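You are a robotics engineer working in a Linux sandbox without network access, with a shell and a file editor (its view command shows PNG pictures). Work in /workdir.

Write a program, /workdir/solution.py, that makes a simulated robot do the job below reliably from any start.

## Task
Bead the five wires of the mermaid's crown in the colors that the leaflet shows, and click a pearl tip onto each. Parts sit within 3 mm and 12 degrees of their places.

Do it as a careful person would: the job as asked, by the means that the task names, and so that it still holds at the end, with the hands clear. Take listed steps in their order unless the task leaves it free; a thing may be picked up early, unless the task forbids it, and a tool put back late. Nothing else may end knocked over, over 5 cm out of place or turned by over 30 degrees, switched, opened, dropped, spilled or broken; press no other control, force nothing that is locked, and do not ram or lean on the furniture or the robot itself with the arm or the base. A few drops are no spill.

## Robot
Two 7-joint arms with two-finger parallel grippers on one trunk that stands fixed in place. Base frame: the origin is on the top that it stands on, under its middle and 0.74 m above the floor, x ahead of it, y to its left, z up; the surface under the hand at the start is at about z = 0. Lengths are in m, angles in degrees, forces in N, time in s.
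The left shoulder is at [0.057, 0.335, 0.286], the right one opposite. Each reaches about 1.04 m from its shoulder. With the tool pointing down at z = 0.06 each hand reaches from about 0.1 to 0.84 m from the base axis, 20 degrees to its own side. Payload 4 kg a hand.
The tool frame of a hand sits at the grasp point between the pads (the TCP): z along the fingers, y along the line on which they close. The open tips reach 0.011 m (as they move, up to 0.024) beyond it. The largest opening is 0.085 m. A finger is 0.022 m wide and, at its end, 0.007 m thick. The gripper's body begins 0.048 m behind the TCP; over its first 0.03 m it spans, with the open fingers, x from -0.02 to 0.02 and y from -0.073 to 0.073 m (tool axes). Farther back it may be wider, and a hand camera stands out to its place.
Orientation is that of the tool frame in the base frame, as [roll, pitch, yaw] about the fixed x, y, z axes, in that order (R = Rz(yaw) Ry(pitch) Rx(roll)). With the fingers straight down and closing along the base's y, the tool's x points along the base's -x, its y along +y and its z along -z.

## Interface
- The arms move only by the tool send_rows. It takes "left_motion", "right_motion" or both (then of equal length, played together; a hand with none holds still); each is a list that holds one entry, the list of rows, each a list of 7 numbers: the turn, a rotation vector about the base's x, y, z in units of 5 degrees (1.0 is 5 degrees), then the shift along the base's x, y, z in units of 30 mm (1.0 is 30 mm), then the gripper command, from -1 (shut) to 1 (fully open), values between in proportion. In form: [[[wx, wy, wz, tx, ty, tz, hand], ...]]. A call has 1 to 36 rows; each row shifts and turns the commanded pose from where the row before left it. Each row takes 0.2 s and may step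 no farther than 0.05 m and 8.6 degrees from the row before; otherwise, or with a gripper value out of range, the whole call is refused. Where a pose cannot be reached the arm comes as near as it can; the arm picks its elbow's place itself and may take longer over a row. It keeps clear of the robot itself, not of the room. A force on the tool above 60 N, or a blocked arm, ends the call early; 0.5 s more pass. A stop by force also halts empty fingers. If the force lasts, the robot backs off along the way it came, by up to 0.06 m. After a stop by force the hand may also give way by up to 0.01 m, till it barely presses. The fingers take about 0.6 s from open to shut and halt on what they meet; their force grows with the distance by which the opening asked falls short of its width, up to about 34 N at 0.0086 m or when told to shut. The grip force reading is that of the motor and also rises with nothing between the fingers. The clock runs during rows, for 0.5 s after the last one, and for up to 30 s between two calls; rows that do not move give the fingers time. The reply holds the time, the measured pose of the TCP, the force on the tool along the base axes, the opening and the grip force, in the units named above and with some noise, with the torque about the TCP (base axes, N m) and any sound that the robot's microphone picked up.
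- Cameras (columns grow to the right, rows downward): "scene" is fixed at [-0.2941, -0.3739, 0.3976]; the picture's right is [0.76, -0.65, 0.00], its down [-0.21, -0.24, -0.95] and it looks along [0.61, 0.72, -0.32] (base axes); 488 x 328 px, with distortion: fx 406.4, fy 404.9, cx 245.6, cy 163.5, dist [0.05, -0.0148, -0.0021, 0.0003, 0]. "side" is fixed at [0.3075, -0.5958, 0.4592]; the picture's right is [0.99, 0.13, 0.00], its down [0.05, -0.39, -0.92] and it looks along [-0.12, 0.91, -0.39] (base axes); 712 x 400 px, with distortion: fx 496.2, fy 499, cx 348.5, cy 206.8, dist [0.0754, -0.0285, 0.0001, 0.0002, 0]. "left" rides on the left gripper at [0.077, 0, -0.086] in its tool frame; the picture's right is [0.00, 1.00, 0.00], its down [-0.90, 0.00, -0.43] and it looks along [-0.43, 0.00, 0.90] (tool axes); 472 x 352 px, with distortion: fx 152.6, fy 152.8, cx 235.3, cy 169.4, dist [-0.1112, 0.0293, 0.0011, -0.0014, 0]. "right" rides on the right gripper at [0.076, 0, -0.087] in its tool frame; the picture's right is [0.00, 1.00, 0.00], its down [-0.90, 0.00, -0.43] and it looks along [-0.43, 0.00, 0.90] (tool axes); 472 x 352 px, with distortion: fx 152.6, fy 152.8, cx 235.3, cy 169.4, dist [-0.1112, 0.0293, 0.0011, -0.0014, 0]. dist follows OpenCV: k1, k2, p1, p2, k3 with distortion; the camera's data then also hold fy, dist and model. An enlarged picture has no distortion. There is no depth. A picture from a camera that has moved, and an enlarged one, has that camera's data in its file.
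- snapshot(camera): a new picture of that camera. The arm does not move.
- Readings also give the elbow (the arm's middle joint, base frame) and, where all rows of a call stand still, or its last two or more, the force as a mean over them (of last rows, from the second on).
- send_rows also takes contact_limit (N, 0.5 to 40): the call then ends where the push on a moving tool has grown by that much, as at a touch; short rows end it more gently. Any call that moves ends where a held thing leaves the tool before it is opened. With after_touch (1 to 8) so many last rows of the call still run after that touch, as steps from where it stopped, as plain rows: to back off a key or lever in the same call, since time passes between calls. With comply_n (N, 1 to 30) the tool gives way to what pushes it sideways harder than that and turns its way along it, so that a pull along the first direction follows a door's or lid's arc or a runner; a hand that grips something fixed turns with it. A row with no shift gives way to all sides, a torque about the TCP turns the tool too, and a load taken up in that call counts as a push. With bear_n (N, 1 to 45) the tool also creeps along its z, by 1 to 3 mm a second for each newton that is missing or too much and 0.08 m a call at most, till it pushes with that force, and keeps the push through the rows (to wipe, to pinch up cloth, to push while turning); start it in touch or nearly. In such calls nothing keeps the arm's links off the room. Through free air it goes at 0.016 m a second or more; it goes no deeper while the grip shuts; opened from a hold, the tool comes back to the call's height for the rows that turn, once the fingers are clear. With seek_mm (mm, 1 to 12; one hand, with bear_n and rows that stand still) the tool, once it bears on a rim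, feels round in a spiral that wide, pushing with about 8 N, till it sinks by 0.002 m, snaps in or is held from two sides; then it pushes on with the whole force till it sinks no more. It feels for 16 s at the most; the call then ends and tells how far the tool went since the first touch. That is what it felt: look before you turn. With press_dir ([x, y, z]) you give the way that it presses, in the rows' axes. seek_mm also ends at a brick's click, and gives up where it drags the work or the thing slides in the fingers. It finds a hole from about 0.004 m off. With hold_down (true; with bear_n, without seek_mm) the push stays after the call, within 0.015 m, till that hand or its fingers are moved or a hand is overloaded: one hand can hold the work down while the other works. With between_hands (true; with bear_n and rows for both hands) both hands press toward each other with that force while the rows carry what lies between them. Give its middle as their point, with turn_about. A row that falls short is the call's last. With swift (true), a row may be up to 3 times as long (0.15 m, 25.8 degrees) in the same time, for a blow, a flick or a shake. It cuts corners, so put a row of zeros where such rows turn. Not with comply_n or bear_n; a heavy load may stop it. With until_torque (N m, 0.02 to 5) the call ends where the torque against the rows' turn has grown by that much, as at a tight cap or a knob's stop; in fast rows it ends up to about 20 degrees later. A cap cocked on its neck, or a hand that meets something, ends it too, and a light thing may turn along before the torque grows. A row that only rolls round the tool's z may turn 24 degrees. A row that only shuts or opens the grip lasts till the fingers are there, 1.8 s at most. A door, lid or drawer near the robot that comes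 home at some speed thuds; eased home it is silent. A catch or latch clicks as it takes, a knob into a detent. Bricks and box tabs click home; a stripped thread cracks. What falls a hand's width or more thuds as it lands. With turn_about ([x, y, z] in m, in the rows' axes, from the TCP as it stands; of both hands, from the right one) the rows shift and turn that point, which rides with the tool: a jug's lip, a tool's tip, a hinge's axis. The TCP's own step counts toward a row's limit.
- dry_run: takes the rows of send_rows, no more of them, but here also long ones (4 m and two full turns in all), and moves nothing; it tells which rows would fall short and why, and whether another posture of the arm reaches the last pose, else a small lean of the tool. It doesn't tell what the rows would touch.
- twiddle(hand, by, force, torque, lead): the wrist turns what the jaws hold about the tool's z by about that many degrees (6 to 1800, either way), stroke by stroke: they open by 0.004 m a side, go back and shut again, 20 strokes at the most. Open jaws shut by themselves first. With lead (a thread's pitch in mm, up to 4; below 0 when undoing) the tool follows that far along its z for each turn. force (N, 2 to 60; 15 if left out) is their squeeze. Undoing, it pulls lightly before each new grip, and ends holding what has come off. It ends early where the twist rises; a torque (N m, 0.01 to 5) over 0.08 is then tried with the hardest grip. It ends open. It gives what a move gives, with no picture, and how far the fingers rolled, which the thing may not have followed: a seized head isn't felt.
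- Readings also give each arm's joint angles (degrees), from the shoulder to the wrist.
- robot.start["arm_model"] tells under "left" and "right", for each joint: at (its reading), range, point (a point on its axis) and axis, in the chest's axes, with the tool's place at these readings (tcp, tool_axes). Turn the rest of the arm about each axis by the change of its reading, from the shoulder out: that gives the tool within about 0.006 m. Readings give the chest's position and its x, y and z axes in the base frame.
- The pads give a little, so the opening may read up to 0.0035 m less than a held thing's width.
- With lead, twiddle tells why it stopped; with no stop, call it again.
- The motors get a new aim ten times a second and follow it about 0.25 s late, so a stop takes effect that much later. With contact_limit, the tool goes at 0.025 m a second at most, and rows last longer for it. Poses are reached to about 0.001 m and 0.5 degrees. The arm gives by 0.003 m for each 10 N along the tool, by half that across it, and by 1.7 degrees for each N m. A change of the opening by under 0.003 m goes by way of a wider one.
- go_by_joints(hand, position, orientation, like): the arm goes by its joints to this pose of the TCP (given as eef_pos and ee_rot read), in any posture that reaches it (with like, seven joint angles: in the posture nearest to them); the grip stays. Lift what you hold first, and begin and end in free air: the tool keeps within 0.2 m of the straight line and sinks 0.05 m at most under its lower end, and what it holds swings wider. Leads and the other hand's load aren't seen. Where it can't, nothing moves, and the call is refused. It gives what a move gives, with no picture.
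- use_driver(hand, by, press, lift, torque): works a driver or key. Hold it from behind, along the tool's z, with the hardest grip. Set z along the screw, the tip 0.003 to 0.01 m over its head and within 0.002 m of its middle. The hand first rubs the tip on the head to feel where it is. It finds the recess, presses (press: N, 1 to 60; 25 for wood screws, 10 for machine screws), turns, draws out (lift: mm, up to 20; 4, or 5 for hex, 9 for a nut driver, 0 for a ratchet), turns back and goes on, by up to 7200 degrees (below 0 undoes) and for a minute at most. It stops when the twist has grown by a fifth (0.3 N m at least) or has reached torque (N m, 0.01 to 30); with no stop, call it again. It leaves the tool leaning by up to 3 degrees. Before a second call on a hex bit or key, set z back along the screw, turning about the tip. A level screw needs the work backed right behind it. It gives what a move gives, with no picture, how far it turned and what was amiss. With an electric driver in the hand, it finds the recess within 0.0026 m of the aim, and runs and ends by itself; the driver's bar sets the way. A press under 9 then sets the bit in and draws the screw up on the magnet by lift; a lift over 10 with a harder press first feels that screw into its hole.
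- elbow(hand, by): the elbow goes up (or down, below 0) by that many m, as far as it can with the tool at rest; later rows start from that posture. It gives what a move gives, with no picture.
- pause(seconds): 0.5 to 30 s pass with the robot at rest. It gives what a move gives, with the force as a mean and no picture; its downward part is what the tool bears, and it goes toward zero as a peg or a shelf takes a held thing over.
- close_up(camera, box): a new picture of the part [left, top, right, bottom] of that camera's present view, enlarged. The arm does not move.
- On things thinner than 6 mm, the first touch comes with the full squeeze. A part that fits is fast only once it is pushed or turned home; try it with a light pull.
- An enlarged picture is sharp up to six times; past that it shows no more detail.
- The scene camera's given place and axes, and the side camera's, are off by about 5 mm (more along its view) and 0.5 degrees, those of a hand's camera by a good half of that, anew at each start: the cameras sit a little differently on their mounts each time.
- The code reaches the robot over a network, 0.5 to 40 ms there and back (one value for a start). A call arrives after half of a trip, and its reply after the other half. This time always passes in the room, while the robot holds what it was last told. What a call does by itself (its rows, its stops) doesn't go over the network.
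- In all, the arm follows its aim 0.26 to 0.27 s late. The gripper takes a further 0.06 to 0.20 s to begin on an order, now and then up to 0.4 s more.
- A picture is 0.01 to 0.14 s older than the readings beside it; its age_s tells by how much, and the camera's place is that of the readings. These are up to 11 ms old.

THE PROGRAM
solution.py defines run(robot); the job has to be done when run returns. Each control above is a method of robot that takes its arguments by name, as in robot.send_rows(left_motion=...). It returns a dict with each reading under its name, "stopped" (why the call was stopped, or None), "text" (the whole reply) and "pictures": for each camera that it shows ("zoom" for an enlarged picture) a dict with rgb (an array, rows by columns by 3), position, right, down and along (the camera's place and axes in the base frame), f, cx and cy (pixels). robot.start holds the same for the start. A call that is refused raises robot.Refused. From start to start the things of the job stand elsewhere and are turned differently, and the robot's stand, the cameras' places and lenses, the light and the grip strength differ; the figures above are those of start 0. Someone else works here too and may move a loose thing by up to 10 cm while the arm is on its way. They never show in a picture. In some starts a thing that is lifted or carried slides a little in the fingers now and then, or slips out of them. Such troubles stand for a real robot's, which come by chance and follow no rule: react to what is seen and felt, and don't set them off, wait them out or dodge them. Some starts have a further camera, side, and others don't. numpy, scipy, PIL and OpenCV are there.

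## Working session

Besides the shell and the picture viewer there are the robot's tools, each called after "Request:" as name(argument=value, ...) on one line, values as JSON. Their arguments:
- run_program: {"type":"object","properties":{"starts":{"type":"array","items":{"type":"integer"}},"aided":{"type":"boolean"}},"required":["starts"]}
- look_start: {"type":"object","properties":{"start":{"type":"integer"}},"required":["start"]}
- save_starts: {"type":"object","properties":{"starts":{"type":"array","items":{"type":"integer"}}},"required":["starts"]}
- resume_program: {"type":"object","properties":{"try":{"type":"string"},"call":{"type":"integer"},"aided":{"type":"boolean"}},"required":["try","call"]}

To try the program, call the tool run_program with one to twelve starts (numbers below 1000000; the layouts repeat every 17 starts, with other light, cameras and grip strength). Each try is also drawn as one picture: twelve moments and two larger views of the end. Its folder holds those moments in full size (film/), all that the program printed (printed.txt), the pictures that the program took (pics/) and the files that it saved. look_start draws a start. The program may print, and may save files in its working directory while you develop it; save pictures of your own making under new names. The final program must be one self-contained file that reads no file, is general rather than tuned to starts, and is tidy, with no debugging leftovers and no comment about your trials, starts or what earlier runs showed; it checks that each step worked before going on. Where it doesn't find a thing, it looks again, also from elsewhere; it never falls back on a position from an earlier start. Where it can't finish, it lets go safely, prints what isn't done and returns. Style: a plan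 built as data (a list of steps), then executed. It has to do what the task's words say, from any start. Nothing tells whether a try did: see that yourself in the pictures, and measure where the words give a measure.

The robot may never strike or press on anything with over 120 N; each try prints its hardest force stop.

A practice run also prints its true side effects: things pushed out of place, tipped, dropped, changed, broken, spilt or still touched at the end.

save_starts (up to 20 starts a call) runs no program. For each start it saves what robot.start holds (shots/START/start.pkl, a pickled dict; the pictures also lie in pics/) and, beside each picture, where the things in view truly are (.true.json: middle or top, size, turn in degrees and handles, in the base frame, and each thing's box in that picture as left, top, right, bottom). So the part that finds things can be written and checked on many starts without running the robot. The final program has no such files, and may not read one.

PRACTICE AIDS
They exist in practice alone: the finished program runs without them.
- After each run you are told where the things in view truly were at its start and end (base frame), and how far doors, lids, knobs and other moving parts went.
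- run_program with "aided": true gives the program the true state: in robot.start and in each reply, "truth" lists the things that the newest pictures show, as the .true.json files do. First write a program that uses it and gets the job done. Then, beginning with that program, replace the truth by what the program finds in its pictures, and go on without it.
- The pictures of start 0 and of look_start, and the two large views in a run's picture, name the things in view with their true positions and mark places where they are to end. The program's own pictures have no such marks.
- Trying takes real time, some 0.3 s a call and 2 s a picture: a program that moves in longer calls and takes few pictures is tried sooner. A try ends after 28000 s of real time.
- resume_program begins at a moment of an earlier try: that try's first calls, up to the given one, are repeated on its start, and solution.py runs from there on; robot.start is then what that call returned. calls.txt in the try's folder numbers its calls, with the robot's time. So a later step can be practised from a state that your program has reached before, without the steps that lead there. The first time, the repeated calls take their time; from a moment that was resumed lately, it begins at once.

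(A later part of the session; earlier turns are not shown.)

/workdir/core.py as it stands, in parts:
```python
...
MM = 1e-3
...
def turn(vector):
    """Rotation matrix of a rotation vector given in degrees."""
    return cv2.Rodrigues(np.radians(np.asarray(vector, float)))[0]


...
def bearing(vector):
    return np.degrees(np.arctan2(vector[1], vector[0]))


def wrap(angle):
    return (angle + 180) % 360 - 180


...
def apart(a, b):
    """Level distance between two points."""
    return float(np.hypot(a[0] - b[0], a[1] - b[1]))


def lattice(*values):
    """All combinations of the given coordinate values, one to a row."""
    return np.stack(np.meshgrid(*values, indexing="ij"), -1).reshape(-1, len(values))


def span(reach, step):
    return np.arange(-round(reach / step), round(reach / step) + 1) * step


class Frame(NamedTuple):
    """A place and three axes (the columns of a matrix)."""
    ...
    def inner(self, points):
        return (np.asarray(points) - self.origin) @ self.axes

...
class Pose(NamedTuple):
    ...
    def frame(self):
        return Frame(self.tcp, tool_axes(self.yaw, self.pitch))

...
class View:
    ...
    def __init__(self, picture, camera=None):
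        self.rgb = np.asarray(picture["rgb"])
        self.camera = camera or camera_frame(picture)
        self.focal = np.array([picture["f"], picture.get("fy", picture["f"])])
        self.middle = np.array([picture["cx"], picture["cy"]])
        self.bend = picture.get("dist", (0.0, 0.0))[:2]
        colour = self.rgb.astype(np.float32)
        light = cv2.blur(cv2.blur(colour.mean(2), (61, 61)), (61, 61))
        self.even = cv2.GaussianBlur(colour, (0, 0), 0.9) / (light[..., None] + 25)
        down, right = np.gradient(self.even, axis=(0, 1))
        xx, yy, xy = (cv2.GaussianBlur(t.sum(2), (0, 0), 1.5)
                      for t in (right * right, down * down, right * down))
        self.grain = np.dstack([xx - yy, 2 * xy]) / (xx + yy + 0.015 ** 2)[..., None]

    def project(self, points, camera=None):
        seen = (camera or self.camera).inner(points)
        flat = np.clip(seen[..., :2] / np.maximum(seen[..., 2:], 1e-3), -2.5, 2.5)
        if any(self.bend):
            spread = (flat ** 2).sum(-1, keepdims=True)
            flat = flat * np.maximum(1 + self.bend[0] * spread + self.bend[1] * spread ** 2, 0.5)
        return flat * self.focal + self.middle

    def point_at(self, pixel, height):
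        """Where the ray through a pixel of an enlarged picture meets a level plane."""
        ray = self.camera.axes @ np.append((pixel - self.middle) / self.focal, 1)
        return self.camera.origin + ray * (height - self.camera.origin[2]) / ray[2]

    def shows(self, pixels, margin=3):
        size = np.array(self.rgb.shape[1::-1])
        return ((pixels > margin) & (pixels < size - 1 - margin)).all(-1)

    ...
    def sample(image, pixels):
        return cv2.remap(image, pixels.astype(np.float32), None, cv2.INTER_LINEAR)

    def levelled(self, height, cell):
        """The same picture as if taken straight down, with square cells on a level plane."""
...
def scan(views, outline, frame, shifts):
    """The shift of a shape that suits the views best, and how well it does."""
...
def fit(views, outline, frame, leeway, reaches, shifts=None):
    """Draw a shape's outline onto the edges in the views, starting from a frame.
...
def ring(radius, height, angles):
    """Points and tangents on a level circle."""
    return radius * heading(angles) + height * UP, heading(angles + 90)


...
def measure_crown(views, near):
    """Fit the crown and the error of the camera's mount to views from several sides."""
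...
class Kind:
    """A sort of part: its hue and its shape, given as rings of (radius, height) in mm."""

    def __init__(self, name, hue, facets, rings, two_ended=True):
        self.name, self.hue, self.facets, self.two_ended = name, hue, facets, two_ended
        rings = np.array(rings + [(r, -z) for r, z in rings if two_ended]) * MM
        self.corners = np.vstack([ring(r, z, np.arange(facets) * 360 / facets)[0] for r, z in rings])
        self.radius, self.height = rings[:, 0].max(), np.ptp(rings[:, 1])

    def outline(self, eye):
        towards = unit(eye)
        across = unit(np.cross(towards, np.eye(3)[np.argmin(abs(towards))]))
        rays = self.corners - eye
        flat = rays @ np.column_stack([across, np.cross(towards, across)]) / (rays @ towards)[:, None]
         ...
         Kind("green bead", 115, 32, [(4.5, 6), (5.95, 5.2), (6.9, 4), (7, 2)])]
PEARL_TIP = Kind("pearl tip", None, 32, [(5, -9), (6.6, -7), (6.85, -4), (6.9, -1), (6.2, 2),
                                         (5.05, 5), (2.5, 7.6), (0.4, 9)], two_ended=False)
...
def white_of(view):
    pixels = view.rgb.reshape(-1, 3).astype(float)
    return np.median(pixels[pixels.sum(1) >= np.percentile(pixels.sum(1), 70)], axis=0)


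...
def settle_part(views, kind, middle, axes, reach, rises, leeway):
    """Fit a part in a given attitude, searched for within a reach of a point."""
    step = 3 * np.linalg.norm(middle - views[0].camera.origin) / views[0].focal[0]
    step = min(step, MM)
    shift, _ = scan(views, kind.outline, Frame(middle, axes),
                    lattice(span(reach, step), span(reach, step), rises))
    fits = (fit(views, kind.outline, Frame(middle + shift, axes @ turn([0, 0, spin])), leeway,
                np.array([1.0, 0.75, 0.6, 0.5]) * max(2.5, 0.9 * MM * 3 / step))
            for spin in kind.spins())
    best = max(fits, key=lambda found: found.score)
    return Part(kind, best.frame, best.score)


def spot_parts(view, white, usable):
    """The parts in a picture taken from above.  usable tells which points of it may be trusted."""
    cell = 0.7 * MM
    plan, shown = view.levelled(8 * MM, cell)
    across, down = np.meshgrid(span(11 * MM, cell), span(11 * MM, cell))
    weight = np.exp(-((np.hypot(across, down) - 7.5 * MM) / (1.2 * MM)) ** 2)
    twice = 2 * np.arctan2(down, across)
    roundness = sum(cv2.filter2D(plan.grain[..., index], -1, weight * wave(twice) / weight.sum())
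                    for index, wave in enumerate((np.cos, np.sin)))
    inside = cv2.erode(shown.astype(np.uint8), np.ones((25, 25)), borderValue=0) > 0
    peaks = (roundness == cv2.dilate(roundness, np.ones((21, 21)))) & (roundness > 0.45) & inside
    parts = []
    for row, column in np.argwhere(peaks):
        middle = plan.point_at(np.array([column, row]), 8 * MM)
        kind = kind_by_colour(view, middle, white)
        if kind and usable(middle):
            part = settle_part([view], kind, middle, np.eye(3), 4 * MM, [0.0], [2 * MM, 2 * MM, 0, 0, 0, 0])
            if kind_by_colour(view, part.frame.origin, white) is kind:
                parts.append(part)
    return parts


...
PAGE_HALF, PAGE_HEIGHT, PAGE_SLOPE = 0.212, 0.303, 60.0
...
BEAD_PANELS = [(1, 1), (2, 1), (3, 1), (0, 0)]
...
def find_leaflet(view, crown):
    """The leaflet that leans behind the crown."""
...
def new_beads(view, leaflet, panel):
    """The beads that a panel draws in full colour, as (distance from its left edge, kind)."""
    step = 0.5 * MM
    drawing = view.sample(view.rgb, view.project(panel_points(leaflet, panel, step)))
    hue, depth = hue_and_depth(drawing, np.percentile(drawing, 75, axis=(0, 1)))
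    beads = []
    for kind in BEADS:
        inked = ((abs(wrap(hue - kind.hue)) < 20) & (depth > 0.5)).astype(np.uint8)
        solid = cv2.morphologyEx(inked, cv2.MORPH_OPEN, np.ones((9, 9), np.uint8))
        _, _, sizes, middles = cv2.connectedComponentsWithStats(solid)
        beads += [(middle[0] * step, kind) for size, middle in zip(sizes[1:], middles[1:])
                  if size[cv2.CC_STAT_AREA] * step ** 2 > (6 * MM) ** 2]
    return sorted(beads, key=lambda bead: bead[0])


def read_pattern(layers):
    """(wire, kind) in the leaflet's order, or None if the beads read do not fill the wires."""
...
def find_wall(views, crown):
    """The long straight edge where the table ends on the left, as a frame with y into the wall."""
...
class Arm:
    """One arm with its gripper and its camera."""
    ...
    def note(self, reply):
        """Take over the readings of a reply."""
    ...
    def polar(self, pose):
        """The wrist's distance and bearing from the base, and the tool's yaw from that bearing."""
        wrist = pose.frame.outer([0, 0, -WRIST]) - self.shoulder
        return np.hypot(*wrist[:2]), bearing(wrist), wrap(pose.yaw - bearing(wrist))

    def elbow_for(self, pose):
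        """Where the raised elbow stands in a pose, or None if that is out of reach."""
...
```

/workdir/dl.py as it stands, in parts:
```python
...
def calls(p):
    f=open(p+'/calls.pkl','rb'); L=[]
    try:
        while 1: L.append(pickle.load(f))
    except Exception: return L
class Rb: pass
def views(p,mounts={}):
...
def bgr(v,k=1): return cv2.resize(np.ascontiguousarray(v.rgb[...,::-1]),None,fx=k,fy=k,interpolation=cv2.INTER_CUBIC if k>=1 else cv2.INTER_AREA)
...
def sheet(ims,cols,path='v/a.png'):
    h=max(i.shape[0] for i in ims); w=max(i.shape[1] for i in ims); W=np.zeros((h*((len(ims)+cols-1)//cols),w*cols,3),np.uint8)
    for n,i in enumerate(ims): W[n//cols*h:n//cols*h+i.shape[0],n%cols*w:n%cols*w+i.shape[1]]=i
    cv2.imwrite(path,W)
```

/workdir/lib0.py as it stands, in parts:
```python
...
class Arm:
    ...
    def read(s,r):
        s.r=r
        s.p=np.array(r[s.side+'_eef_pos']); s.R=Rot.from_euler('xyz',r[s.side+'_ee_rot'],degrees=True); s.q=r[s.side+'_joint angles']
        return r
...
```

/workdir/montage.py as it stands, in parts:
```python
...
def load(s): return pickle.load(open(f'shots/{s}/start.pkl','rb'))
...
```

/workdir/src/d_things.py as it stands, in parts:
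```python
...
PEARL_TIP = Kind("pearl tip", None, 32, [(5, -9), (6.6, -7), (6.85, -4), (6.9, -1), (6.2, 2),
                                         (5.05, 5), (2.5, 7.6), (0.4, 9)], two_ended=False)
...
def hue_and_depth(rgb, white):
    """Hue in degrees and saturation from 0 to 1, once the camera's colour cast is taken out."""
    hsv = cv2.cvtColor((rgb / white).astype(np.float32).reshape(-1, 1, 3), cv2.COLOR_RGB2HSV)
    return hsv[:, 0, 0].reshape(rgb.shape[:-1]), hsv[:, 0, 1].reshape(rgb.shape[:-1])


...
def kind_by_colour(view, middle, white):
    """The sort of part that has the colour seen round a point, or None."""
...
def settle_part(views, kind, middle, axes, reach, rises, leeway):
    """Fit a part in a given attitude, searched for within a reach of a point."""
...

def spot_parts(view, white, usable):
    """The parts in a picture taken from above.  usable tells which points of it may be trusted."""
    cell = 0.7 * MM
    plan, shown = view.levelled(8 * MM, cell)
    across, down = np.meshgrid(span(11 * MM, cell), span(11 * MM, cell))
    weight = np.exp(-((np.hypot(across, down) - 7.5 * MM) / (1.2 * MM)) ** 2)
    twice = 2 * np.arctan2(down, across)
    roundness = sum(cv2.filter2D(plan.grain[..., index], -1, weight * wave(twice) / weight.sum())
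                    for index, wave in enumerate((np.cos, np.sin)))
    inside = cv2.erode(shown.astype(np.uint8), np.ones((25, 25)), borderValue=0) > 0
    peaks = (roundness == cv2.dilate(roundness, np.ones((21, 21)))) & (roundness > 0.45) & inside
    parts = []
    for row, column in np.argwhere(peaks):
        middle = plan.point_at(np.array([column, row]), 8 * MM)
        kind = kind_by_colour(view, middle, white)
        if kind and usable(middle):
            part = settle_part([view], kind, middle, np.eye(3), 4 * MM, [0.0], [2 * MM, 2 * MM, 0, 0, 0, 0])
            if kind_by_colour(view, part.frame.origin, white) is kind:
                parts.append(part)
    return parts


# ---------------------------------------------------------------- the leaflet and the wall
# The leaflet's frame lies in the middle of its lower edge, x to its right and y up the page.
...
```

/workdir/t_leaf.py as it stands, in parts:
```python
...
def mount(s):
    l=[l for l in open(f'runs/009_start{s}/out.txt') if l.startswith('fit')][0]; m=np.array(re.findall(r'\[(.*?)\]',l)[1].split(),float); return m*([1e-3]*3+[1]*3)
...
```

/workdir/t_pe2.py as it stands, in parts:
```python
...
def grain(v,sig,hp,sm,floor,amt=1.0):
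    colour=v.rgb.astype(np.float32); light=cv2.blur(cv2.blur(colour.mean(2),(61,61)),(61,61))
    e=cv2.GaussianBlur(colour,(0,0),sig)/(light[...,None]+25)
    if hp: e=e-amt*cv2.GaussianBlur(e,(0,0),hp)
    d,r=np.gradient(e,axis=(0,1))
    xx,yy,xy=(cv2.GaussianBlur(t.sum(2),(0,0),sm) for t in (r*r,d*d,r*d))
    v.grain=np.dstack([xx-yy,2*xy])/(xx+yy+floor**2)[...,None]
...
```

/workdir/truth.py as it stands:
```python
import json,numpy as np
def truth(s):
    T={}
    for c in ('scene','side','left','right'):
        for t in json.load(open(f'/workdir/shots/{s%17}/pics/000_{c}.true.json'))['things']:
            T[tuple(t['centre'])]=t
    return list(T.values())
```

```bash
cd /workdir && python - <<'E'
import re
p='src/b_vision.py'; s=open(p).read()
s=s.replace('''        down, right = np.gradient(self.even, axis=(0, 1))
        xx, yy, xy = (cv2.GaussianBlur(t.sum(2), (0, 0), 1.5)
''','''        down, right = np.gradient(self.even - cv2.GaussianBlur(self.even, (0, 0), 2.0), axis=(0, 1))
        xx, yy, xy = (cv2.GaussianBlur(t.sum(2), (0, 0), 1.0)
''').replace("(xx + yy + 0.015 ** 2)","(xx + yy + 0.018 ** 2)")
open(p,'w').write(s)
p='src/d_things.py'; s=open(p).read()
s=s.replace('''    """A sort of part: its hue and its shape, given as rings of (radius, height) in mm."""

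    def __init__(self, name, hue, facets, rings, two_ended=True):
        self.name, self.hue, self.facets, self.two_ended = name, hue, facets, two_ended
''','''    """A sort of part.

    Ink is the saturation above which the leaflet draws it as new rather than faded.  Its
    shape is given as rings of (radius, height) in mm.
    """

    def __init__(self, name, hue, ink, facets, rings, two_ended=True):
        self.name, self.hue, self.ink, self.facets, self.two_ended = name, hue, ink, facets, two_ended
''')
for a,b in (('263, 8','263, 0.35, 8'),('189, 32','189, 0.43, 32'),('45, 12','45, 0.47, 12'),('325, 32','325, 0.3, 32'),('115, 32','115, 0.42, 32'),('None, 32','None, None, 32')): s=s.replace(a,b)
s=s.replace('(depth > 0.5)','(depth > kind.ink)')
s=s.replace('''    step = 3 * np.linalg.norm(middle - views[0].camera.origin) / views[0].focal[0]
    step = min(step, MM)
    shift, _ = scan(views, kind.outline, Frame(middle, axes),
                    lattice(span(reach, step), span(reach, step), rises))
    fits = (fit(views, kind.outline, Frame(middle + shift, axes @ turn([0, 0, spin])), leeway,
                np.array([1.0, 0.75, 0.6, 0.5]) * max(2.5, 0.9 * MM * 3 / step))
''','''    pixel = np.linalg.norm(middle - views[0].camera.origin) / views[0].focal[0]
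    step = np.clip(2.5 * pixel, 0.4 * MM, 0.7 * MM)
    shift, _ = scan(views, kind.outline, Frame(middle, axes),
                    lattice(span(reach, step), span(reach, step), rises))
    fits = (fit(views, kind.outline, Frame(middle + shift, axes @ turn([0, 0, spin])), leeway,
                np.array([1.0, 0.75, 0.6, 0.5]) * max(2.5, 0.9 * MM / pixel))
''').replace("(roundness > 0.45)","(roundness > 0.22)").replace("np.eye(3), 4 * MM, [0.0], [2 * MM","np.eye(3), 6 * MM, [0.0], [2 * MM")
open(p,'w').write(s)
E
cat > mk.sh <<'E'
#!/bin/bash
cd /workdir; cat src/*.py > core.py
E
chmod +x mk.sh; ./mk.sh
cat > t_det.py <<'E'
from t_leaf import *
from truth import truth
import collections,time,sys
st=collections.defaultdict(list); fp=[]; store=pickle.load(open('v/leaf.pkl','rb')); miss=[]
for s in (0,1,3,4,5,6,7,9,14,15):
    V,A,C=views(f'runs/009_start{s}',{'left':mount(s)}); T=[v for v in V if 4<v.zoom<4.4 and v.pose.z>0.3 and abs(v.pose.pitch)<5]
    c,LF,W=store[s]
    if len(sys.argv)>1:
        L2=find_leaflet(V[10],c); W2=find_wall([V[10]],c); pat=read_pattern([new_beads(V[8],L2.frame,p) for p in BEAD_PANELS])
        V0=views(f'runs/009_start{s}')[0]; F=measure_crown([v for v in V0 if v.side=='left' and v.pose.z<0.25],c+[.008,-.006,0])
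        print(s,(L2.frame.origin-LF.origin)*1e3,round(L2.score,2),(W2.frame.origin-W.origin)[1].round(3),round(bearing(W2.frame.axes[:,0])),round(float(W2.score),2),''.join(f'{w}{k.name[:2]}' for w,k in pat) if pat else None,((F.frame.origin-c)*1e3).round(1),round(F.score,2))
    for v in T:
        def usable(p):
            e=LF.inner(v.camera.origin); q=LF.inner(p); h=e+(q-e)*e[2]/(e[2]-q[2])
            return not(q[2]<0.005 and abs(h[0])<PAGE_HALF+0.005 and h[1]<PAGE_HEIGHT) and apart(p,c)>0.066
        P=spot_parts(v,white_of(A[v.side].wide_view),usable)
        for t in truth(s):
            q=np.array(t['centre'])
            if t['name'].split()[1] in('bead','tip') and v.shows(v.project(q),25) and not any(apart(p.frame.origin,q)<0.008 and p.kind.name==t['name'] for p in P): miss.append((s,v.call,t['name'][:3],tuple((q[:2]*100).round().tolist())))
        for p in P:
            d=[(apart(p.frame.origin,t['centre']),t['name'],t['tilt']) for t in truth(s)]; d=min(d)
            if d[0]<0.01 and d[1]==p.kind.name: st[d[1]+v.side+str(d[2]>10)].append((p.score,d[0]*1e3))
            else: fp.append((p.kind.name[:4],round(p.score,2),s,tuple(np.round((p.frame.origin-c)[:2]*1e3).astype(int).tolist()),d[1] if d[0]<0.01 else ''))
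for n,a in sorted(st.items()): a=np.array(a); print(n,len(a),np.percentile(a[:,0],[0,10,50,100]).round(2),np.percentile(a[:,1],[50,100]).round(1))
print('green',np.percentile([f[1] for f in fp if f[0]=='gree'],[0,10,25,50,100]))
print(sorted(f for f in fp if f[0]!='gree' and f[1]>0.3)); print('miss',miss)
E
time python t_det.py 1
```

```text
0 [0. 0. 0.] 0.65 -0.003 -10 0.88 0pu1te2ye3te4pu1ye2te3ye1pu2ye3pu2pi [ 0. -0. -0.] 0.88
1 [ 0.966   4.8803 -0.0963] 0.61 -0.003 -8 0.95 0pu1te2ye3te4pu1ye2te3ye1pu2ye3pu2pi [-0.  0.  0.] 0.91
3 [ 2.1393  5.3265 -2.0669] 0.57 0.0 -9 0.93 None [-0.  0.  0.] 0.84
4 [-0.4519  0.4381  0.5166] 0.6 0.0 -10 0.93 0pu1te2ye3te4pu1ye2te3ye1pu2ye3pu2pi [0. 0. 0.] 0.84
5 [0. 0. 0.] 0.57 0.0 -10 0.87 0pu1te2ye3te4pu1ye2te3ye1pu2ye3pu2pi [0. 0. 0.] 0.85
6 [0. 0. 0.] 0.6 -0.003 -10 0.85 0pu1te2ye3te4pu1ye2te3ye1pu2ye3pu2pi [0. 0. 0.] 0.87
7 [0. 0. 0.] 0.66 0.0 -10 0.95 0pu1te2ye3te4pu1ye2te3ye1pu2ye3pu2pi [-0. -0.  0.] 0.85
9 [ 1.7569  5.8698 -1.3649] 0.57 0.0 -10 0.92 0pu1te2ye3te4pu1ye2te3ye1pu2ye3pu2pi [-0. -0.  0.] 0.83
14 [ 1.3568  5.1087 -0.8677] 0.6 0.0 -10 0.88 0pu1te2ye3te4pu1ye2te3ye1pu2ye3pu2pi [-0.  0.  0.] 0.82
15 [0. 0. 0.] 0.64 -0.003 -10 0.9 0pu1te2ye3te4pu1ye2te3ye1pu2ye3pu2pi [0. 0. 0.] 0.88
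pearl tipleftFalse 40 [0.42 0.57 0.7  0.86] [0.8 2.3]
pearl tipleftTrue 1 [0.55 0.55 0.55 0.55] [1.3 1.3]
pearl tiprightFalse 15 [0.46 0.54 0.62 0.92] [3.1 5. ]
pearl tiprightTrue 2 [0.42 0.43 0.46 0.51] [3.1 3.4]
pink beadleftFalse 5 [0.76 0.78 0.84 0.88] [0.6 1.9]
pink beadrightFalse 6 [0.61 0.64 0.76 0.87] [3.2 4.3]
pink beadrightTrue 1 [0.46 0.46 0.46 0.46] [2.3 2.3]
purple beadleftFalse 28 [0.63 0.67 0.76 0.89] [0.9 1.8]
purple beadleftTrue 1 [0.53 0.53 0.53 0.53] [0.7 0.7]
purple beadrightFalse 26 [0.59 0.71 0.79 0.92] [3.6 7.8]
teal beadleftFalse 26 [0.67 0.73 0.79 0.86] [0.9 2. ]
teal beadleftTrue 2 [0.51 0.52 0.56 0.61] [2.  2.4]
teal beadrightFalse 13 [0.53 0.63 0.74 0.92] [2.8 7.8]
yellow beadleftFalse 29 [0.64 0.71 0.8  0.89] [1.2 3.8]
yellow beadleftTrue 3 [0.27 0.33 0.58 0.59] [1.2 1.2]
yellow beadrightFalse 25 [0.35 0.65 0.82 0.94] [4.4 7.4]
yellow beadrightTrue 3 [0.44 0.47 0.59 0.66] [1.5 1.7]
green [0.29  0.346 0.655 0.78  0.86 ]
[('pear', 0.31, 0, (-69, 38), ''), ('pear', 0.31, 1, (-73, 40), ''), ('pear', 0.31, 1, (-32, -68), ''), ('pear', 0.31, 3, (67, -271), ''), ('pear', 0.31, 3, (69, -271), ''), ('pear', 0.31, 3, (117, 109), ''), ('pear', 0.31, 4, (-27, -67), ''), ('pear', 0.31, 4, (66, -269), ''), ('pear', 0.31, 5, (-350, 4), ''), ('pear', 0.31, 5, (-349, -415), ''), ('pear', 0.31, 5, (-326, -17), ''), ('pear', 0.31, 5, (-6, 78), ''), ('pear', 0.31, 9, (-115, -243), ''), ('pear', 0.31, 9, (-94, -111), ''), ('pear', 0.31, 9, (-5, 80), ''), ('pear', 0.31, 9, (125, 104), ''), ('pear', 0.31, 14, (-122, -237), ''), ('pear', 0.31, 14, (-19, 291), ''), ('pear', 0.31, 15, (-52, -65), ''), ('pear', 0.31, 15, (-27, -67), ''), ('pear', 0.32, 0, (-290, -241), ''), ('pear', 0.32, 0, (-59, 55), ''), ('pear', 0.32, 0, (11, -75), ''), ('pear', 0.32, 0, (69, -254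), ''), ('pear', 0.32, 1, (-84, -98), ''), ('pear', 0.32, 1, (-50, -64), ''), ('pear', 0.32, 1, (49, -281), ''), ('pear', 0.32, 3, (33, 72), ''), ('pear', 0.32, 4, (-93, -106), ''), ('pear', 0.32, 4, (31, 72), ''), ('pear', 0.32, 5, (-25, -73), ''), ('pear', 0.32, 5, (10, -79), ''), ('pear', 0.32, 5, (69, -273), ''), ('pear', 0.32, 5, (91, -140), ''), ('pear', 0.32, 5, (125, 104), ''), ('pear', 0.32, 6, (-351, 393), ''), ('pear', 0.32, 6, (-114, -241), ''), ('pear', 0.32, 6, (125, 104), ''), ('pear', 0.32, 7, (-15, -74), ''), ('pear', 0.32, 9, (-306, -251), ''), ('pear', 0.32, 9, (-291, -243), ''), ('pear', 0.32, 9, (-137, -392), ''), ('pear', 0.32, 9, (-13, -77), ''), ('pear', 0.32, 9, (32, 73), ''), ('pear', 0.32, 14, (-50, 161), ''), ('pear', 0.32, 14, (127, -213), ''), ('pear', 0.32, 14, (130, 118), ''), ('pear', 0.32, 15, (-115, -240), ''), ('pear', 0.32, 15, (-64, -51), ''), ('pear', 0.33, 0, (-290, -241), ''), ('pear', 0.33, 0, (-115, -241), ''), ('pear', 0.33, 0, (-26, -69), ''), ('pear', 0.33, 0, (-7, 79), ''), ('pear', 0.33, 1, (-57, 274), ''), ('pear', 0.33, 4, (-6, 78), ''), ('pear', 0.33, 5, (-346, 438), ''), ('pear', 0.33, 5, (-36, 266), ''), ('pear', 0.33, 6, (-328, 146), ''), ('pear', 0.33, 6, (-305, -243), ''), ('pear', 0.33, 7, (-35, 266), ''), ('pear', 0.33, 7, (14, 79), ''), ('pear', 0.33, 9, (-330, 144), ''), ('pear', 0.33, 9, (-117, -243), ''), ('pear', 0.33, 9, (-60, 52), ''), ('pear', 0.33, 14, (-332, -332), ''), ('pear', 0.33, 14, (-291, 40), ''), ('pear', 0.33, 14, (61, -265), ''), ('pear', 0.33, 15, (13, 78), ''), ('pear', 0.34, 0, (-115, -242), ''), ('pear', 0.34, 0, (-51, -65), ''), ('pear', 0.34, 0, (14, 79), ''), ('pear', 0.34, 4, (-322, -333), ''), ('pear', 0.34, 4, (-11, -72), ''), ('pear', 0.34, 5, (-352, 391), ''), ('pear', 0.34, 5, (-58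, 132), ''), ('pear', 0.34, 6, (-306, -195), ''), ('pear', 0.34, 6, (-115, -241), ''), ('pear', 0.34, 6, (-92, -109), ''), ('pear', 0.34, 6, (-36, 267), ''), ('pear', 0.34, 7, (-5, 79), ''), ('pear', 0.34, 7, (103, -362), ''), ('pear', 0.34, 7, (125, 104), ''), ('pear', 0.34, 9, (-50, -65), ''), ('pear', 0.34, 14, (-122, -237), ''), ('pear', 0.34, 14, (-50, -65), ''), ('pear', 0.34, 14, (-50, 161), ''), ('pear', 0.34, 14, (-5, 79), ''), ('pear', 0.34, 15, (-116, -240), ''), ('pear', 0.35, 0, (-136, -392), ''), ('pear', 0.35, 0, (-92, -109), ''), ('pear', 0.35, 1, (-318, -234), ''), ('pear', 0.35, 1, (-317, -186), ''), ('pear', 0.35, 3, (-91, -110), ''), ('pear', 0.35, 3, (-38, 278), ''), ('pear', 0.35, 4, (-58, 132), ''), ('pear', 0.35, 4, (-53, -66), ''), ('pear', 0.35, 5, (-306, 52), ''), ('pear', 0.35, 5, (-293, 40), ''), ('pear', 0.35, 5, (12, 79), ''), ('pear', 0.35, 6, (-6, 78), ''), ('pear', 0.35, 7, (85, -134), ''), ('pear', 0.35, 9, (65, -273), ''), ('pear', 0.35, 14, (-121, -237), ''), ('pear', 0.35, 14, (-101, -103), ''), ('pear', 0.35, 15, (-327, 148), ''), ('pear', 0.36, 4, (-294, 39), ''), ('pear', 0.36, 4, (-36, 266), ''), ('pear', 0.36, 6, (-328, 146), ''), ('pear', 0.36, 6, (-69, 38), ''), ('pear', 0.36, 7, (-50, -66), ''), ('pear', 0.36, 9, (102, -366), ''), ('pear', 0.36, 14, (-121, -237), ''), ('pear', 0.36, 14, (2, -70), ''), ('pear', 0.36, 14, (156, -22), ''), ('pear', 0.36, 15, (-327, 148), ''), ('pear', 0.36, 15, (-14, -72), ''), ('pear', 0.36, 15, (95, -354), ''), ('pear', 0.36, 15, (125, 104), ''), ('pear', 0.37, 1, (-329, 146), ''), ('pear', 0.37, 1, (-329, 146), ''), ('pear', 0.37, 1, (106, 111), ''), ('pear', 0.37, 4, (12, 78), ''), ('pear', 0.37, 4, (88, -133), ''), ('pear', 0.37, 5, (98, -358), ''), ('pear', 0.37, 7, (-57, 133), ''), ('pear',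 0.37, 9, (146, 239), ''), ('pear', 0.37, 15, (146, 238), ''), ('pear', 0.38, 0, (105, -364), ''), ('pear', 0.38, 3, (89, -137), ''), ('pear', 0.38, 4, (147, 238), ''), ('pear', 0.38, 6, (9, -76), ''), ('pear', 0.38, 6, (90, -135), ''), ('pear', 0.38, 14, (141, -125), ''), ('pear', 0.38, 14, (143, -107), ''), ('pear', 0.39, 0, (-319, -181), ''), ('pear', 0.39, 0, (88, -136), ''), ('pear', 0.39, 0, (95, -355), ''), ('pear', 0.39, 3, (11, 76), ''), ('pear', 0.39, 14, (-333, 70), ''), ('pear', 0.39, 14, (96, -361), ''), ('pear', 0.39, 14, (127, -214), ''), ('pear', 0.39, 15, (87, -133), ''), ('pear', 0.4, 3, (-13, -79), ''), ('pear', 0.4, 4, (97, -352), ''), ('pear', 0.4, 5, (-11, -80), ''), ('pear', 0.4, 14, (-100, -102), ''), ('pear', 0.4, 15, (-36, 267), ''), ('pear', 0.41, 1, (101, -362), ''), ('pear', 0.41, 5, (147, 238), ''), ('pear', 0.41, 7, (-292, 39), ''), ('pear', 0.41, 9, (88, -137), ''), ('pear', 0.41, 14, (-15, -72), ''), ('pear', 0.42, 1, (92, -152), ''), ('pear', 0.42, 3, (144, 242), ''), ('pear', 0.42, 6, (-8, -78), ''), ('pear', 0.42, 6, (147, 238), ''), ('pear', 0.42, 9, (94, -356), ''), ('pear', 0.42, 14, (81, -131), ''), ('pear', 0.43, 1, (-318, -234), ''), ('pear', 0.43, 3, (104, -356), ''), ('pear', 0.43, 4, (-325, 369), ''), ('pear', 0.43, 6, (97, -354), ''), ('pear', 0.45, 6, (-318, -180), ''), ('pear', 0.46, 0, (-321, -182), ''), ('pear', 0.46, 0, (-13, -77), ''), ('pear', 0.47, 3, (-123, -81), ''), ('pear', 0.5, 1, (-13, -77), ''), ('pear', 0.5, 5, (-346, 365), ''), ('pear', 0.5, 9, (-321, -184), ''), ('pear', 0.5, 14, (-317, 79), ''), ('pear', 0.52, 9, (-320, -185), ''), ('pear', 0.54, 3, (-123, -81), ''), ('pear', 0.55, 4, (-193, 41), ''), ('pear', 0.58, 6, (-348, 359), ''), ('pear', 0.63, 6, (-196, 30), ''), ('pear', 0.63, 6, (-193, 31), ''), ('pear',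 0.67, 9, (182, 241), ''), ('pear', 0.69, 5, (184, 226), ''), ('pear', 0.69, 5, (184, 226), ''), ('pear', 0.71, 4, (-197, 37), ''), ('pear', 0.72, 15, (25, 303), ''), ('pear', 0.76, 0, (-63, 374), ''), ('pear', 0.77, 1, (-49, 202), ''), ('pear', 0.78, 7, (102, 165), ''), ('pear', 0.78, 14, (22, 248), ''), ('pear', 0.79, 1, (-49, 202), ''), ('pear', 0.81, 7, (102, 165), ''), ('purp', 0.33, 6, (-348, 371), ''), ('purp', 0.41, 3, (-60, -353), ''), ('purp', 0.43, 5, (-317, 79), ''), ('purp', 0.43, 14, (-336, 80), ''), ('purp', 0.44, 3, (-69, -350), ''), ('purp', 0.44, 5, (-64, -364), ''), ('purp', 0.44, 7, (-65, -351), ''), ('purp', 0.44, 15, (-70, -356), ''), ('purp', 0.45, 7, (-318, 86), ''), ('purp', 0.45, 7, (-317, 77), ''), ('purp', 0.46, 5, (-312, 81), ''), ('purp', 0.46, 15, (-55, -345), ''), ('purp', 0.47, 3, (-52, -360), ''), ('purp', 0.47, 4, (-72, -347), ''), ('purp', 0.48, 5, (-69, -353), ''), ('purp', 0.48, 5, (-53, -364), ''), ('purp', 0.49, 4, (-66, -358), ''), ('purp', 0.5, 9, (-71, -359), ''), ('purp', 0.51, 15, (-71, -348), ''), ('purp', 0.51, 15, (-55, -359), ''), ('purp', 0.52, 9, (-61, -344), ''), ('purp', 0.52, 9, (-56, -362), ''), ('purp', 0.52, 15, (-55, -359), ''), ('purp', 0.53, 4, (-55, -358), ''), ('purp', 0.53, 9, (-56, -362), ''), ('purp', 0.54, 1, (-71, -355), ''), ('purp', 0.55, 0, (-71, -350), ''), ('purp', 0.55, 0, (-71, -350), ''), ('purp', 0.55, 0, (-55, -360), ''), ('purp', 0.56, 1, (-67, -357), ''), ('purp', 0.56, 6, (-58, -342), ''), ('purp', 0.57, 0, (-55, -360), ''), ('purp', 0.57, 6, (-53, -359), ''), ('purp', 0.57, 14, (-77, -344), ''), ('purp', 0.57, 14, (-77, -344), ''), ('purp', 0.58, 6, (-69, -348), ''), ('purp', 0.58, 6, (-69, -348), ''), ('purp', 0.58, 6, (-64, -360), ''), ('purp', 0.59, 1, (-60, -339), ''), ('purp', 0.59, 1,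 (-56, -356), ''), ('purp', 0.61, 14, (-60, -355), ''), ('purp', 0.61, 14, (-60, -355), ''), ('teal', 0.46, 1, (12, -439), ''), ('teal', 0.46, 4, (3, -426), ''), ('teal', 0.5, 6, (5, -428), ''), ('teal', 0.51, 1, (-23, -437), ''), ('teal', 0.51, 15, (3, -428), ''), ('teal', 0.53, 1, (2, -424), ''), ('teal', 0.53, 7, (-17, -423), ''), ('teal', 0.54, 7, (2, -430), ''), ('teal', 0.54, 14, (-27, -436), ''), ('teal', 0.54, 15, (-13, -425), ''), ('teal', 0.55, 0, (-17, -431), ''), ('teal', 0.55, 4, (-14, -423), ''), ('teal', 0.56, 3, (-11, -425), ''), ('teal', 0.56, 9, (-19, -431), ''), ('teal', 0.58, 6, (-16, -429), ''), ('teal', 0.61, 1, (-15, -421), ''), ('teal', 0.61, 14, (-18, -420), ''), ('teal', 0.63, 14, (1, -427), ''), ('yell', 0.31, 3, (77, -443), ''), ('yell', 0.32, 5, (76, -447), ''), ('yell', 0.33, 1, (75, -440), ''), ('yell', 0.33, 4, (74, -440), ''), ('yell', 0.34, 7, (72, -440), ''), ('yell', 0.34, 14, (-68, 7), ''), ('yell', 0.34, 15, (-59, -28), ''), ('yell', 0.35, 15, (99, -439), ''), ('yell', 0.36, 6, (74, -420), ''), ('yell', 0.36, 15, (73, -443), ''), ('yell', 0.37, 0, (74, -444), ''), ('yell', 0.37, 5, (-62, -38), ''), ('yell', 0.38, 6, (77, -442), ''), ('yell', 0.38, 14, (-67, 14), ''), ('yell', 0.39, 6, (101, -438), ''), ('yell', 0.39, 9, (99, -440), ''), ('yell', 0.4, 14, (-65, 29), ''), ('yell', 0.4, 14, (-59, 47), ''), ('yell', 0.42, 0, (95, -446), ''), ('yell', 0.42, 14, (-62, -33), '')]
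miss [(14, 51, 'pin', (12.0, -1.0))]
real	1m32.383s
user	1m31.094s
sys	0m1.476s
```

```bash
cd /workdir && python - <<'E'
p='src/d_things.py'; s=open(p).read()
old=s[s.index("def spot_parts"):s.index("# ---------------------------------------------------------------- the leaflet and the wall")]
new='''def stands_alone(view, part, white):
    """False for a round detail of something larger that has the part's colour."""
    around = part.frame.origin + ring(part.kind.radius + 5 * MM, 0, np.arange(0, 360, 10.0))[0]
    hue, depth = hue_and_depth(view.sample(view.rgb, view.project(around)[None])[0], white)
    return part.kind is PEARL_TIP or np.mean((abs(wrap(hue - part.kind.hue)) < 20) & (depth > 0.3)) < 0.15


def spot_parts(view, white, usable):
    """The parts in a picture taken from above.  usable tells which points of it may be trusted."""
    cell = 0.7 * MM
    plan, shown = view.levelled(8 * MM, cell)
    across, down = np.meshgrid(span(11 * MM, cell), span(11 * MM, cell))
    weight = np.exp(-((np.hypot(across, down) - 7.5 * MM) / (1.2 * MM)) ** 2)
    twice = 2 * np.arctan2(down, across)
    roundness = sum(cv2.filter2D(plan.grain[..., index], -1, weight * wave(twice) / weight.sum())
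                    for index, wave in enumerate((np.cos, np.sin)))
    inside = cv2.erode(shown.astype(np.uint8), np.ones((25, 25)), borderValue=0) > 0
    peaks = (roundness == cv2.dilate(roundness, np.ones((21, 21)))) & (roundness > 0.25) & inside
    parts = []
    for row, column in np.argwhere(peaks):
        middle = plan.point_at(np.array([column, row]), 8 * MM)
        kind = kind_by_colour(view, middle, white)
        if kind and usable(middle):
            part = settle_part([view], kind, middle, np.eye(3), 5 * MM, [0.0], [2 * MM, 2 * MM, 0, 0, 0, 0])
            part.r = roundness[row, column]
            if kind_by_colour(view, part.frame.origin, white) is kind and stands_alone(view, part, white):
                parts.append(part)
    return parts


'''
open(p,'w').write(s.replace(old,new))
E
./mk.sh
cat > t_det2.py <<'E'
from t_leaf import *
from truth import truth
R=[]; store=pickle.load(open('v/leaf.pkl','rb'))
for s in (0,1,3,4,5,6,7,9,14,15):
    V,A,C=views(f'runs/009_start{s}',{'left':mount(s)}); T=[v for v in V if 4<v.zoom<4.4 and v.pose.z>0.3 and abs(v.pose.pitch)<5]
    c,LF,W=store[s]
    for v in T:
        def usable(p):
            e=LF.inner(v.camera.origin); q=LF.inner(p); h=e+(q-e)*e[2]/(e[2]-q[2])
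            return not(q[2]<0.005 and abs(h[0])<PAGE_HALF+0.005 and h[1]<PAGE_HEIGHT) and apart(p,c)>0.066
        for p in spot_parts(v,white_of(A[v.side].wide_view),usable):
            d=min((apart(p.frame.origin,t['centre']),t['name'],t['tilt']) for t in truth(s))
            ok=d[0]<0.01 and d[1]==p.kind.name
            im=cv2.getRectSubPix(bgr(v),(60,60),tuple(v.project(p.frame.origin).tolist()))
            R.append((p.kind.name[:4],ok,d[2]>10,float(p.r),p.score,s,p.frame.origin,c,im))
pickle.dump(R,open('v/det.pkl','wb'))
for k in ('pear','purp','teal','yell','pink','gree'):
    for ok,ly in ((1,0),(1,1),(0,None)):
        a=np.array([r[3:5] for r in R if r[0]==k and r[1]==ok and (ly is None or r[2]==ly)])
        if len(a): print(k,ok,ly,len(a),'round',np.percentile(a[:,0],[0,10,50,90,100]).round(2),'score',np.percentile(a[:,1],[0,10,50,90,100]).round(2))
F=sorted([r for r in R if not r[1] and r[0]!='gree'],key=lambda r:-r[3]-r[4])[:75]; ims=[]
for r in F:
    im=cv2.convertScaleAbs(cv2.resize(r[8],(120,120)),alpha=1.4); cv2.putText(im,f'{r[0][:2]} {r[3]:.2f} {r[4]:.2f}',(1,11),0,.42,(0,0,255)); cv2.putText(im,f'{r[5]} {r[6][0]*100:.0f},{r[6][1]*100:.0f}',(1,116),0,.42,(255,0,0)); ims.append(im)
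sheet(ims,15)
E
python t_det2.py
```

```text
pear 1 0 55 round [0.35 0.38 0.49 0.69 0.85] score [0.42 0.55 0.67 0.79 0.92]
pear 1 1 3 round [0.49 0.5  0.54 0.57 0.58] score [0.42 0.43 0.51 0.54 0.55]
pear 0 None 176 round [0.25 0.25 0.29 0.6  0.82] score [0.01 0.23 0.34 0.5  0.81]
purp 1 0 54 round [0.4  0.47 0.58 0.65 0.71] score [0.59 0.68 0.77 0.86 0.92]
purp 1 1 1 round [0.57 0.57 0.57 0.57 0.57] score [0.53 0.53 0.53 0.53 0.53]
purp 0 None 7 round [0.28 0.28 0.31 0.38 0.43] score [0.15 0.24 0.43 0.45 0.46]
teal 1 0 39 round [0.5  0.59 0.67 0.77 0.86] score [0.53 0.69 0.78 0.84 0.92]
teal 1 1 2 round [0.45 0.47 0.54 0.6  0.62] score [0.51 0.52 0.56 0.6  0.61]
yell 1 0 53 round [0.59 0.66 0.71 0.84 0.89] score [0.35 0.71 0.81 0.89 0.94]
yell 1 1 6 round [0.6  0.62 0.66 0.69 0.71] score [0.27 0.35 0.58 0.63 0.66]
pink 1 0 11 round [0.52 0.55 0.69 0.72 0.73] score [0.61 0.68 0.81 0.87 0.88]
pink 1 1 1 round [0.47 0.47 0.47 0.47 0.47] score [0.46 0.46 0.46 0.46 0.46]
gree 0 None 45 round [0.42 0.43 0.55 0.61 0.63] score [0.65 0.68 0.81 0.84 0.86]
```

View /workdir/v/a.png

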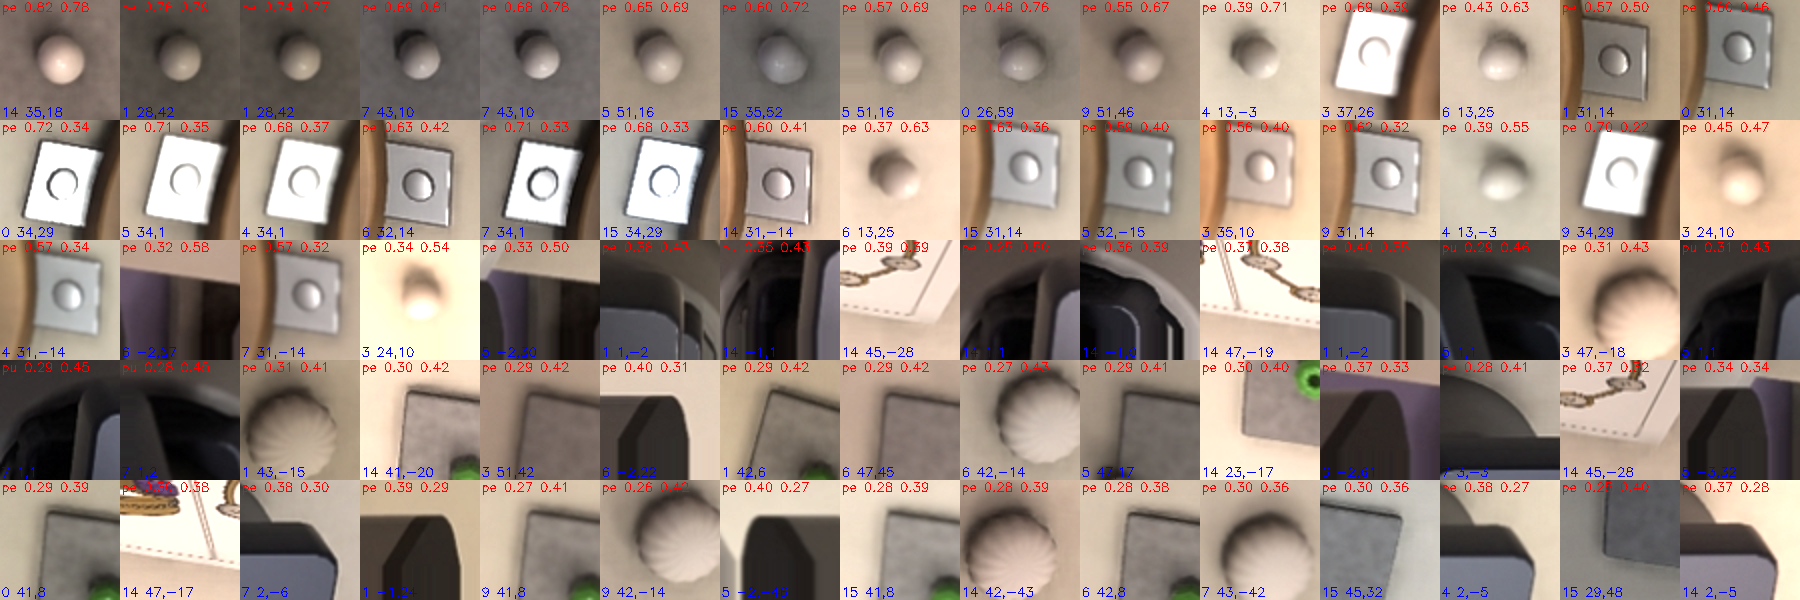

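```bash
cd /workdir
python - <<'E'
from dl import *
for s in (4,0):
    C=calls(f'runs/009_start{s}'); rb=Rb(); rb.start=C[0][2]; A={k:Arm(rb,k) for k in('left','right')}
    print('start',s)
    for n,k,r in C[1:]:
        if n!='send_rows': continue
        side=list(k)[0].split('_')[0]; a=A[side]; a.note(r); e=a.elbow_for(a.pose)
        if side=='left' or s==4: print(side[0],np.round(a.pose,2),'tw',round(a.polar(a.pose)[2]),'off',np.round(a.elbow-e,2) if e is not None else None,np.round(r[side+'_joint angles']).astype(int))
E
```

```text
start 4
l [ 0.2   0.12  0.35 -0.1   0.  ] tw 56 off [ 0.  0. -0.] [ 55  -8   0 106   0  82 -55]
l [ 0.29  0.12  0.35 -0.1   0.  ] tw 42 off [0. 0. 0.] [ 49   0   7  99   0  81 -42]
l [ 0.48  0.12  0.35 -0.1   0.  ] tw 27 off [-0.01 -0.01  0.  ] [ 35  21  13  72  -5  87 -22]
l [ 0.38 -0.1   0.38  0.26 25.  ] tw 67 off [-0.02 -0.01 -0.  ] [ 74  21  12  73  18  76 -66]
l [  0.33  -0.07   0.3  -56.1    0.  ] tw 0 off [ 0.01  0.01 -0.  ] [53 24 -4 76  2 79 -1]
l [  0.38  -0.14   0.19 -56.1    0.  ] tw 0 off [0.01 0.01 0.  ] [55 40 -2 70  2 70 -1]
l [  0.3   -0.1    0.19 223.9   14.9 ] tw -84 off [ 0.07  0.05 -0.01] [ 31  34 -33  91   4  57  75]
l [  0.28  -0.12   0.13 223.95  -9.8 ] tw -67 off [ 0.05  0.02 -0.01] [ 58  40 -18  87  23  61  50]
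l [  0.37  -0.14   0.12 -56.17 -20.1 ] tw 0 off [0. 0. 0.] [56 60  0 46  0 94  0]
l [  0.33  -0.07   0.15 -56.35  29.9 ] tw -1 off [ 0.01  0.01 -0.  ] [ 53  21  -3 125   2   5  -1]
l [ 0.38 -0.05  0.14 24.   -0.1 ] tw 74 off [-0.05 -0.05 -0.01] [ 69  36  30  92 -21  57 -56]
l [ 0.36 -0.05  0.21 24.1  20.3 ] tw 88 off [-0.09 -0.05 -0.02] [ 91  33  43  92  -2  58 -78]
l [  0.33  -0.07   0.3  -56.1   -0.2 ] tw 0 off [-0.02 -0.01  0.  ] [66 24 16 77 -7 80  6]
r [ 0.2  -0.26  0.35 -0.1  -0.1 ] tw -27 off [ 0.17 -0.15 -0.03] [ 97 -33  31 116  16  93 -69]
r [ 0.29 -0.26  0.35  0.    0.1 ] tw -18 off [ 0.13 -0.17 -0.04] [104 -29  52 108  22  90 -56]
r [ 0.48 -0.26  0.35  0.    0.1 ] tw -10 off [ 0.08 -0.16 -0.06] [140 -34  95  83  34  93 -42]
r [ 0.38 -0.47  0.38  0.12 24.9 ] tw 37 off [-0.02 -0.33 -0.11] [ 73 -45  47 109  44  81 -27]
start 0
l [0.2  0.41 0.35 0.1  0.  ] tw -29 off [-0.01  0.02 -0.  ] [-24 -22   3 115   1  87  27]
l [0.29 0.41 0.35 0.1  0.  ] tw -18 off [-0.  0.  0.] [-22 -10  -2 107   0  83  19]
l [0.48 0.41 0.35 0.1  0.  ] tw -10 off [-0.    0.01 -0.  ] [-15  16  -5  80   1  84   9]
l [ 0.38  0.19  0.38  0.13 24.7 ] tw 37 off [-0.02 -0.03  0.  ] [  8 -10 -23 106  10  62 -34]
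l [  0.33   0.21   0.3  -23.     0.6 ] tw 0 off [ 0.  0. -0.] [  8  -1 -14 109   0  71   1]
l [  0.41   0.18   0.19 -23.    -0.3 ] tw 0 off [ 0.01  0.03 -0.  ] [ 11  19 -16 108   7  54  -7]
l [  0.32   0.17   0.19 256.65  14.8 ] tw -87 off [ 0.02  0.05 -0.  ] [-21  12 -42 124  -9  46  89]
l [  0.31   0.15   0.13 257.07  -9.7 ] tw -59 off [ 0.03  0.03 -0.01] [ 28  21 -20 122  21  45  40]
l [ 0.36  0.26  0.14 56.8   0.  ] tw 70 off [-0.01 -0.02 -0.  ] [ 26  15  16 127  -7  39 -62]
l [ 0.35  0.25  0.21 57.   19.9 ] tw 93 off [-0.01 -0.02 -0.  ] [  64    7   32  125   21   52 -104]
l [  0.33   0.21   0.3  -23.1   -0.  ] tw 0 off [ 0.    0.01 -0.  ] [ 54  -2  31 110   1  72  -1]
```

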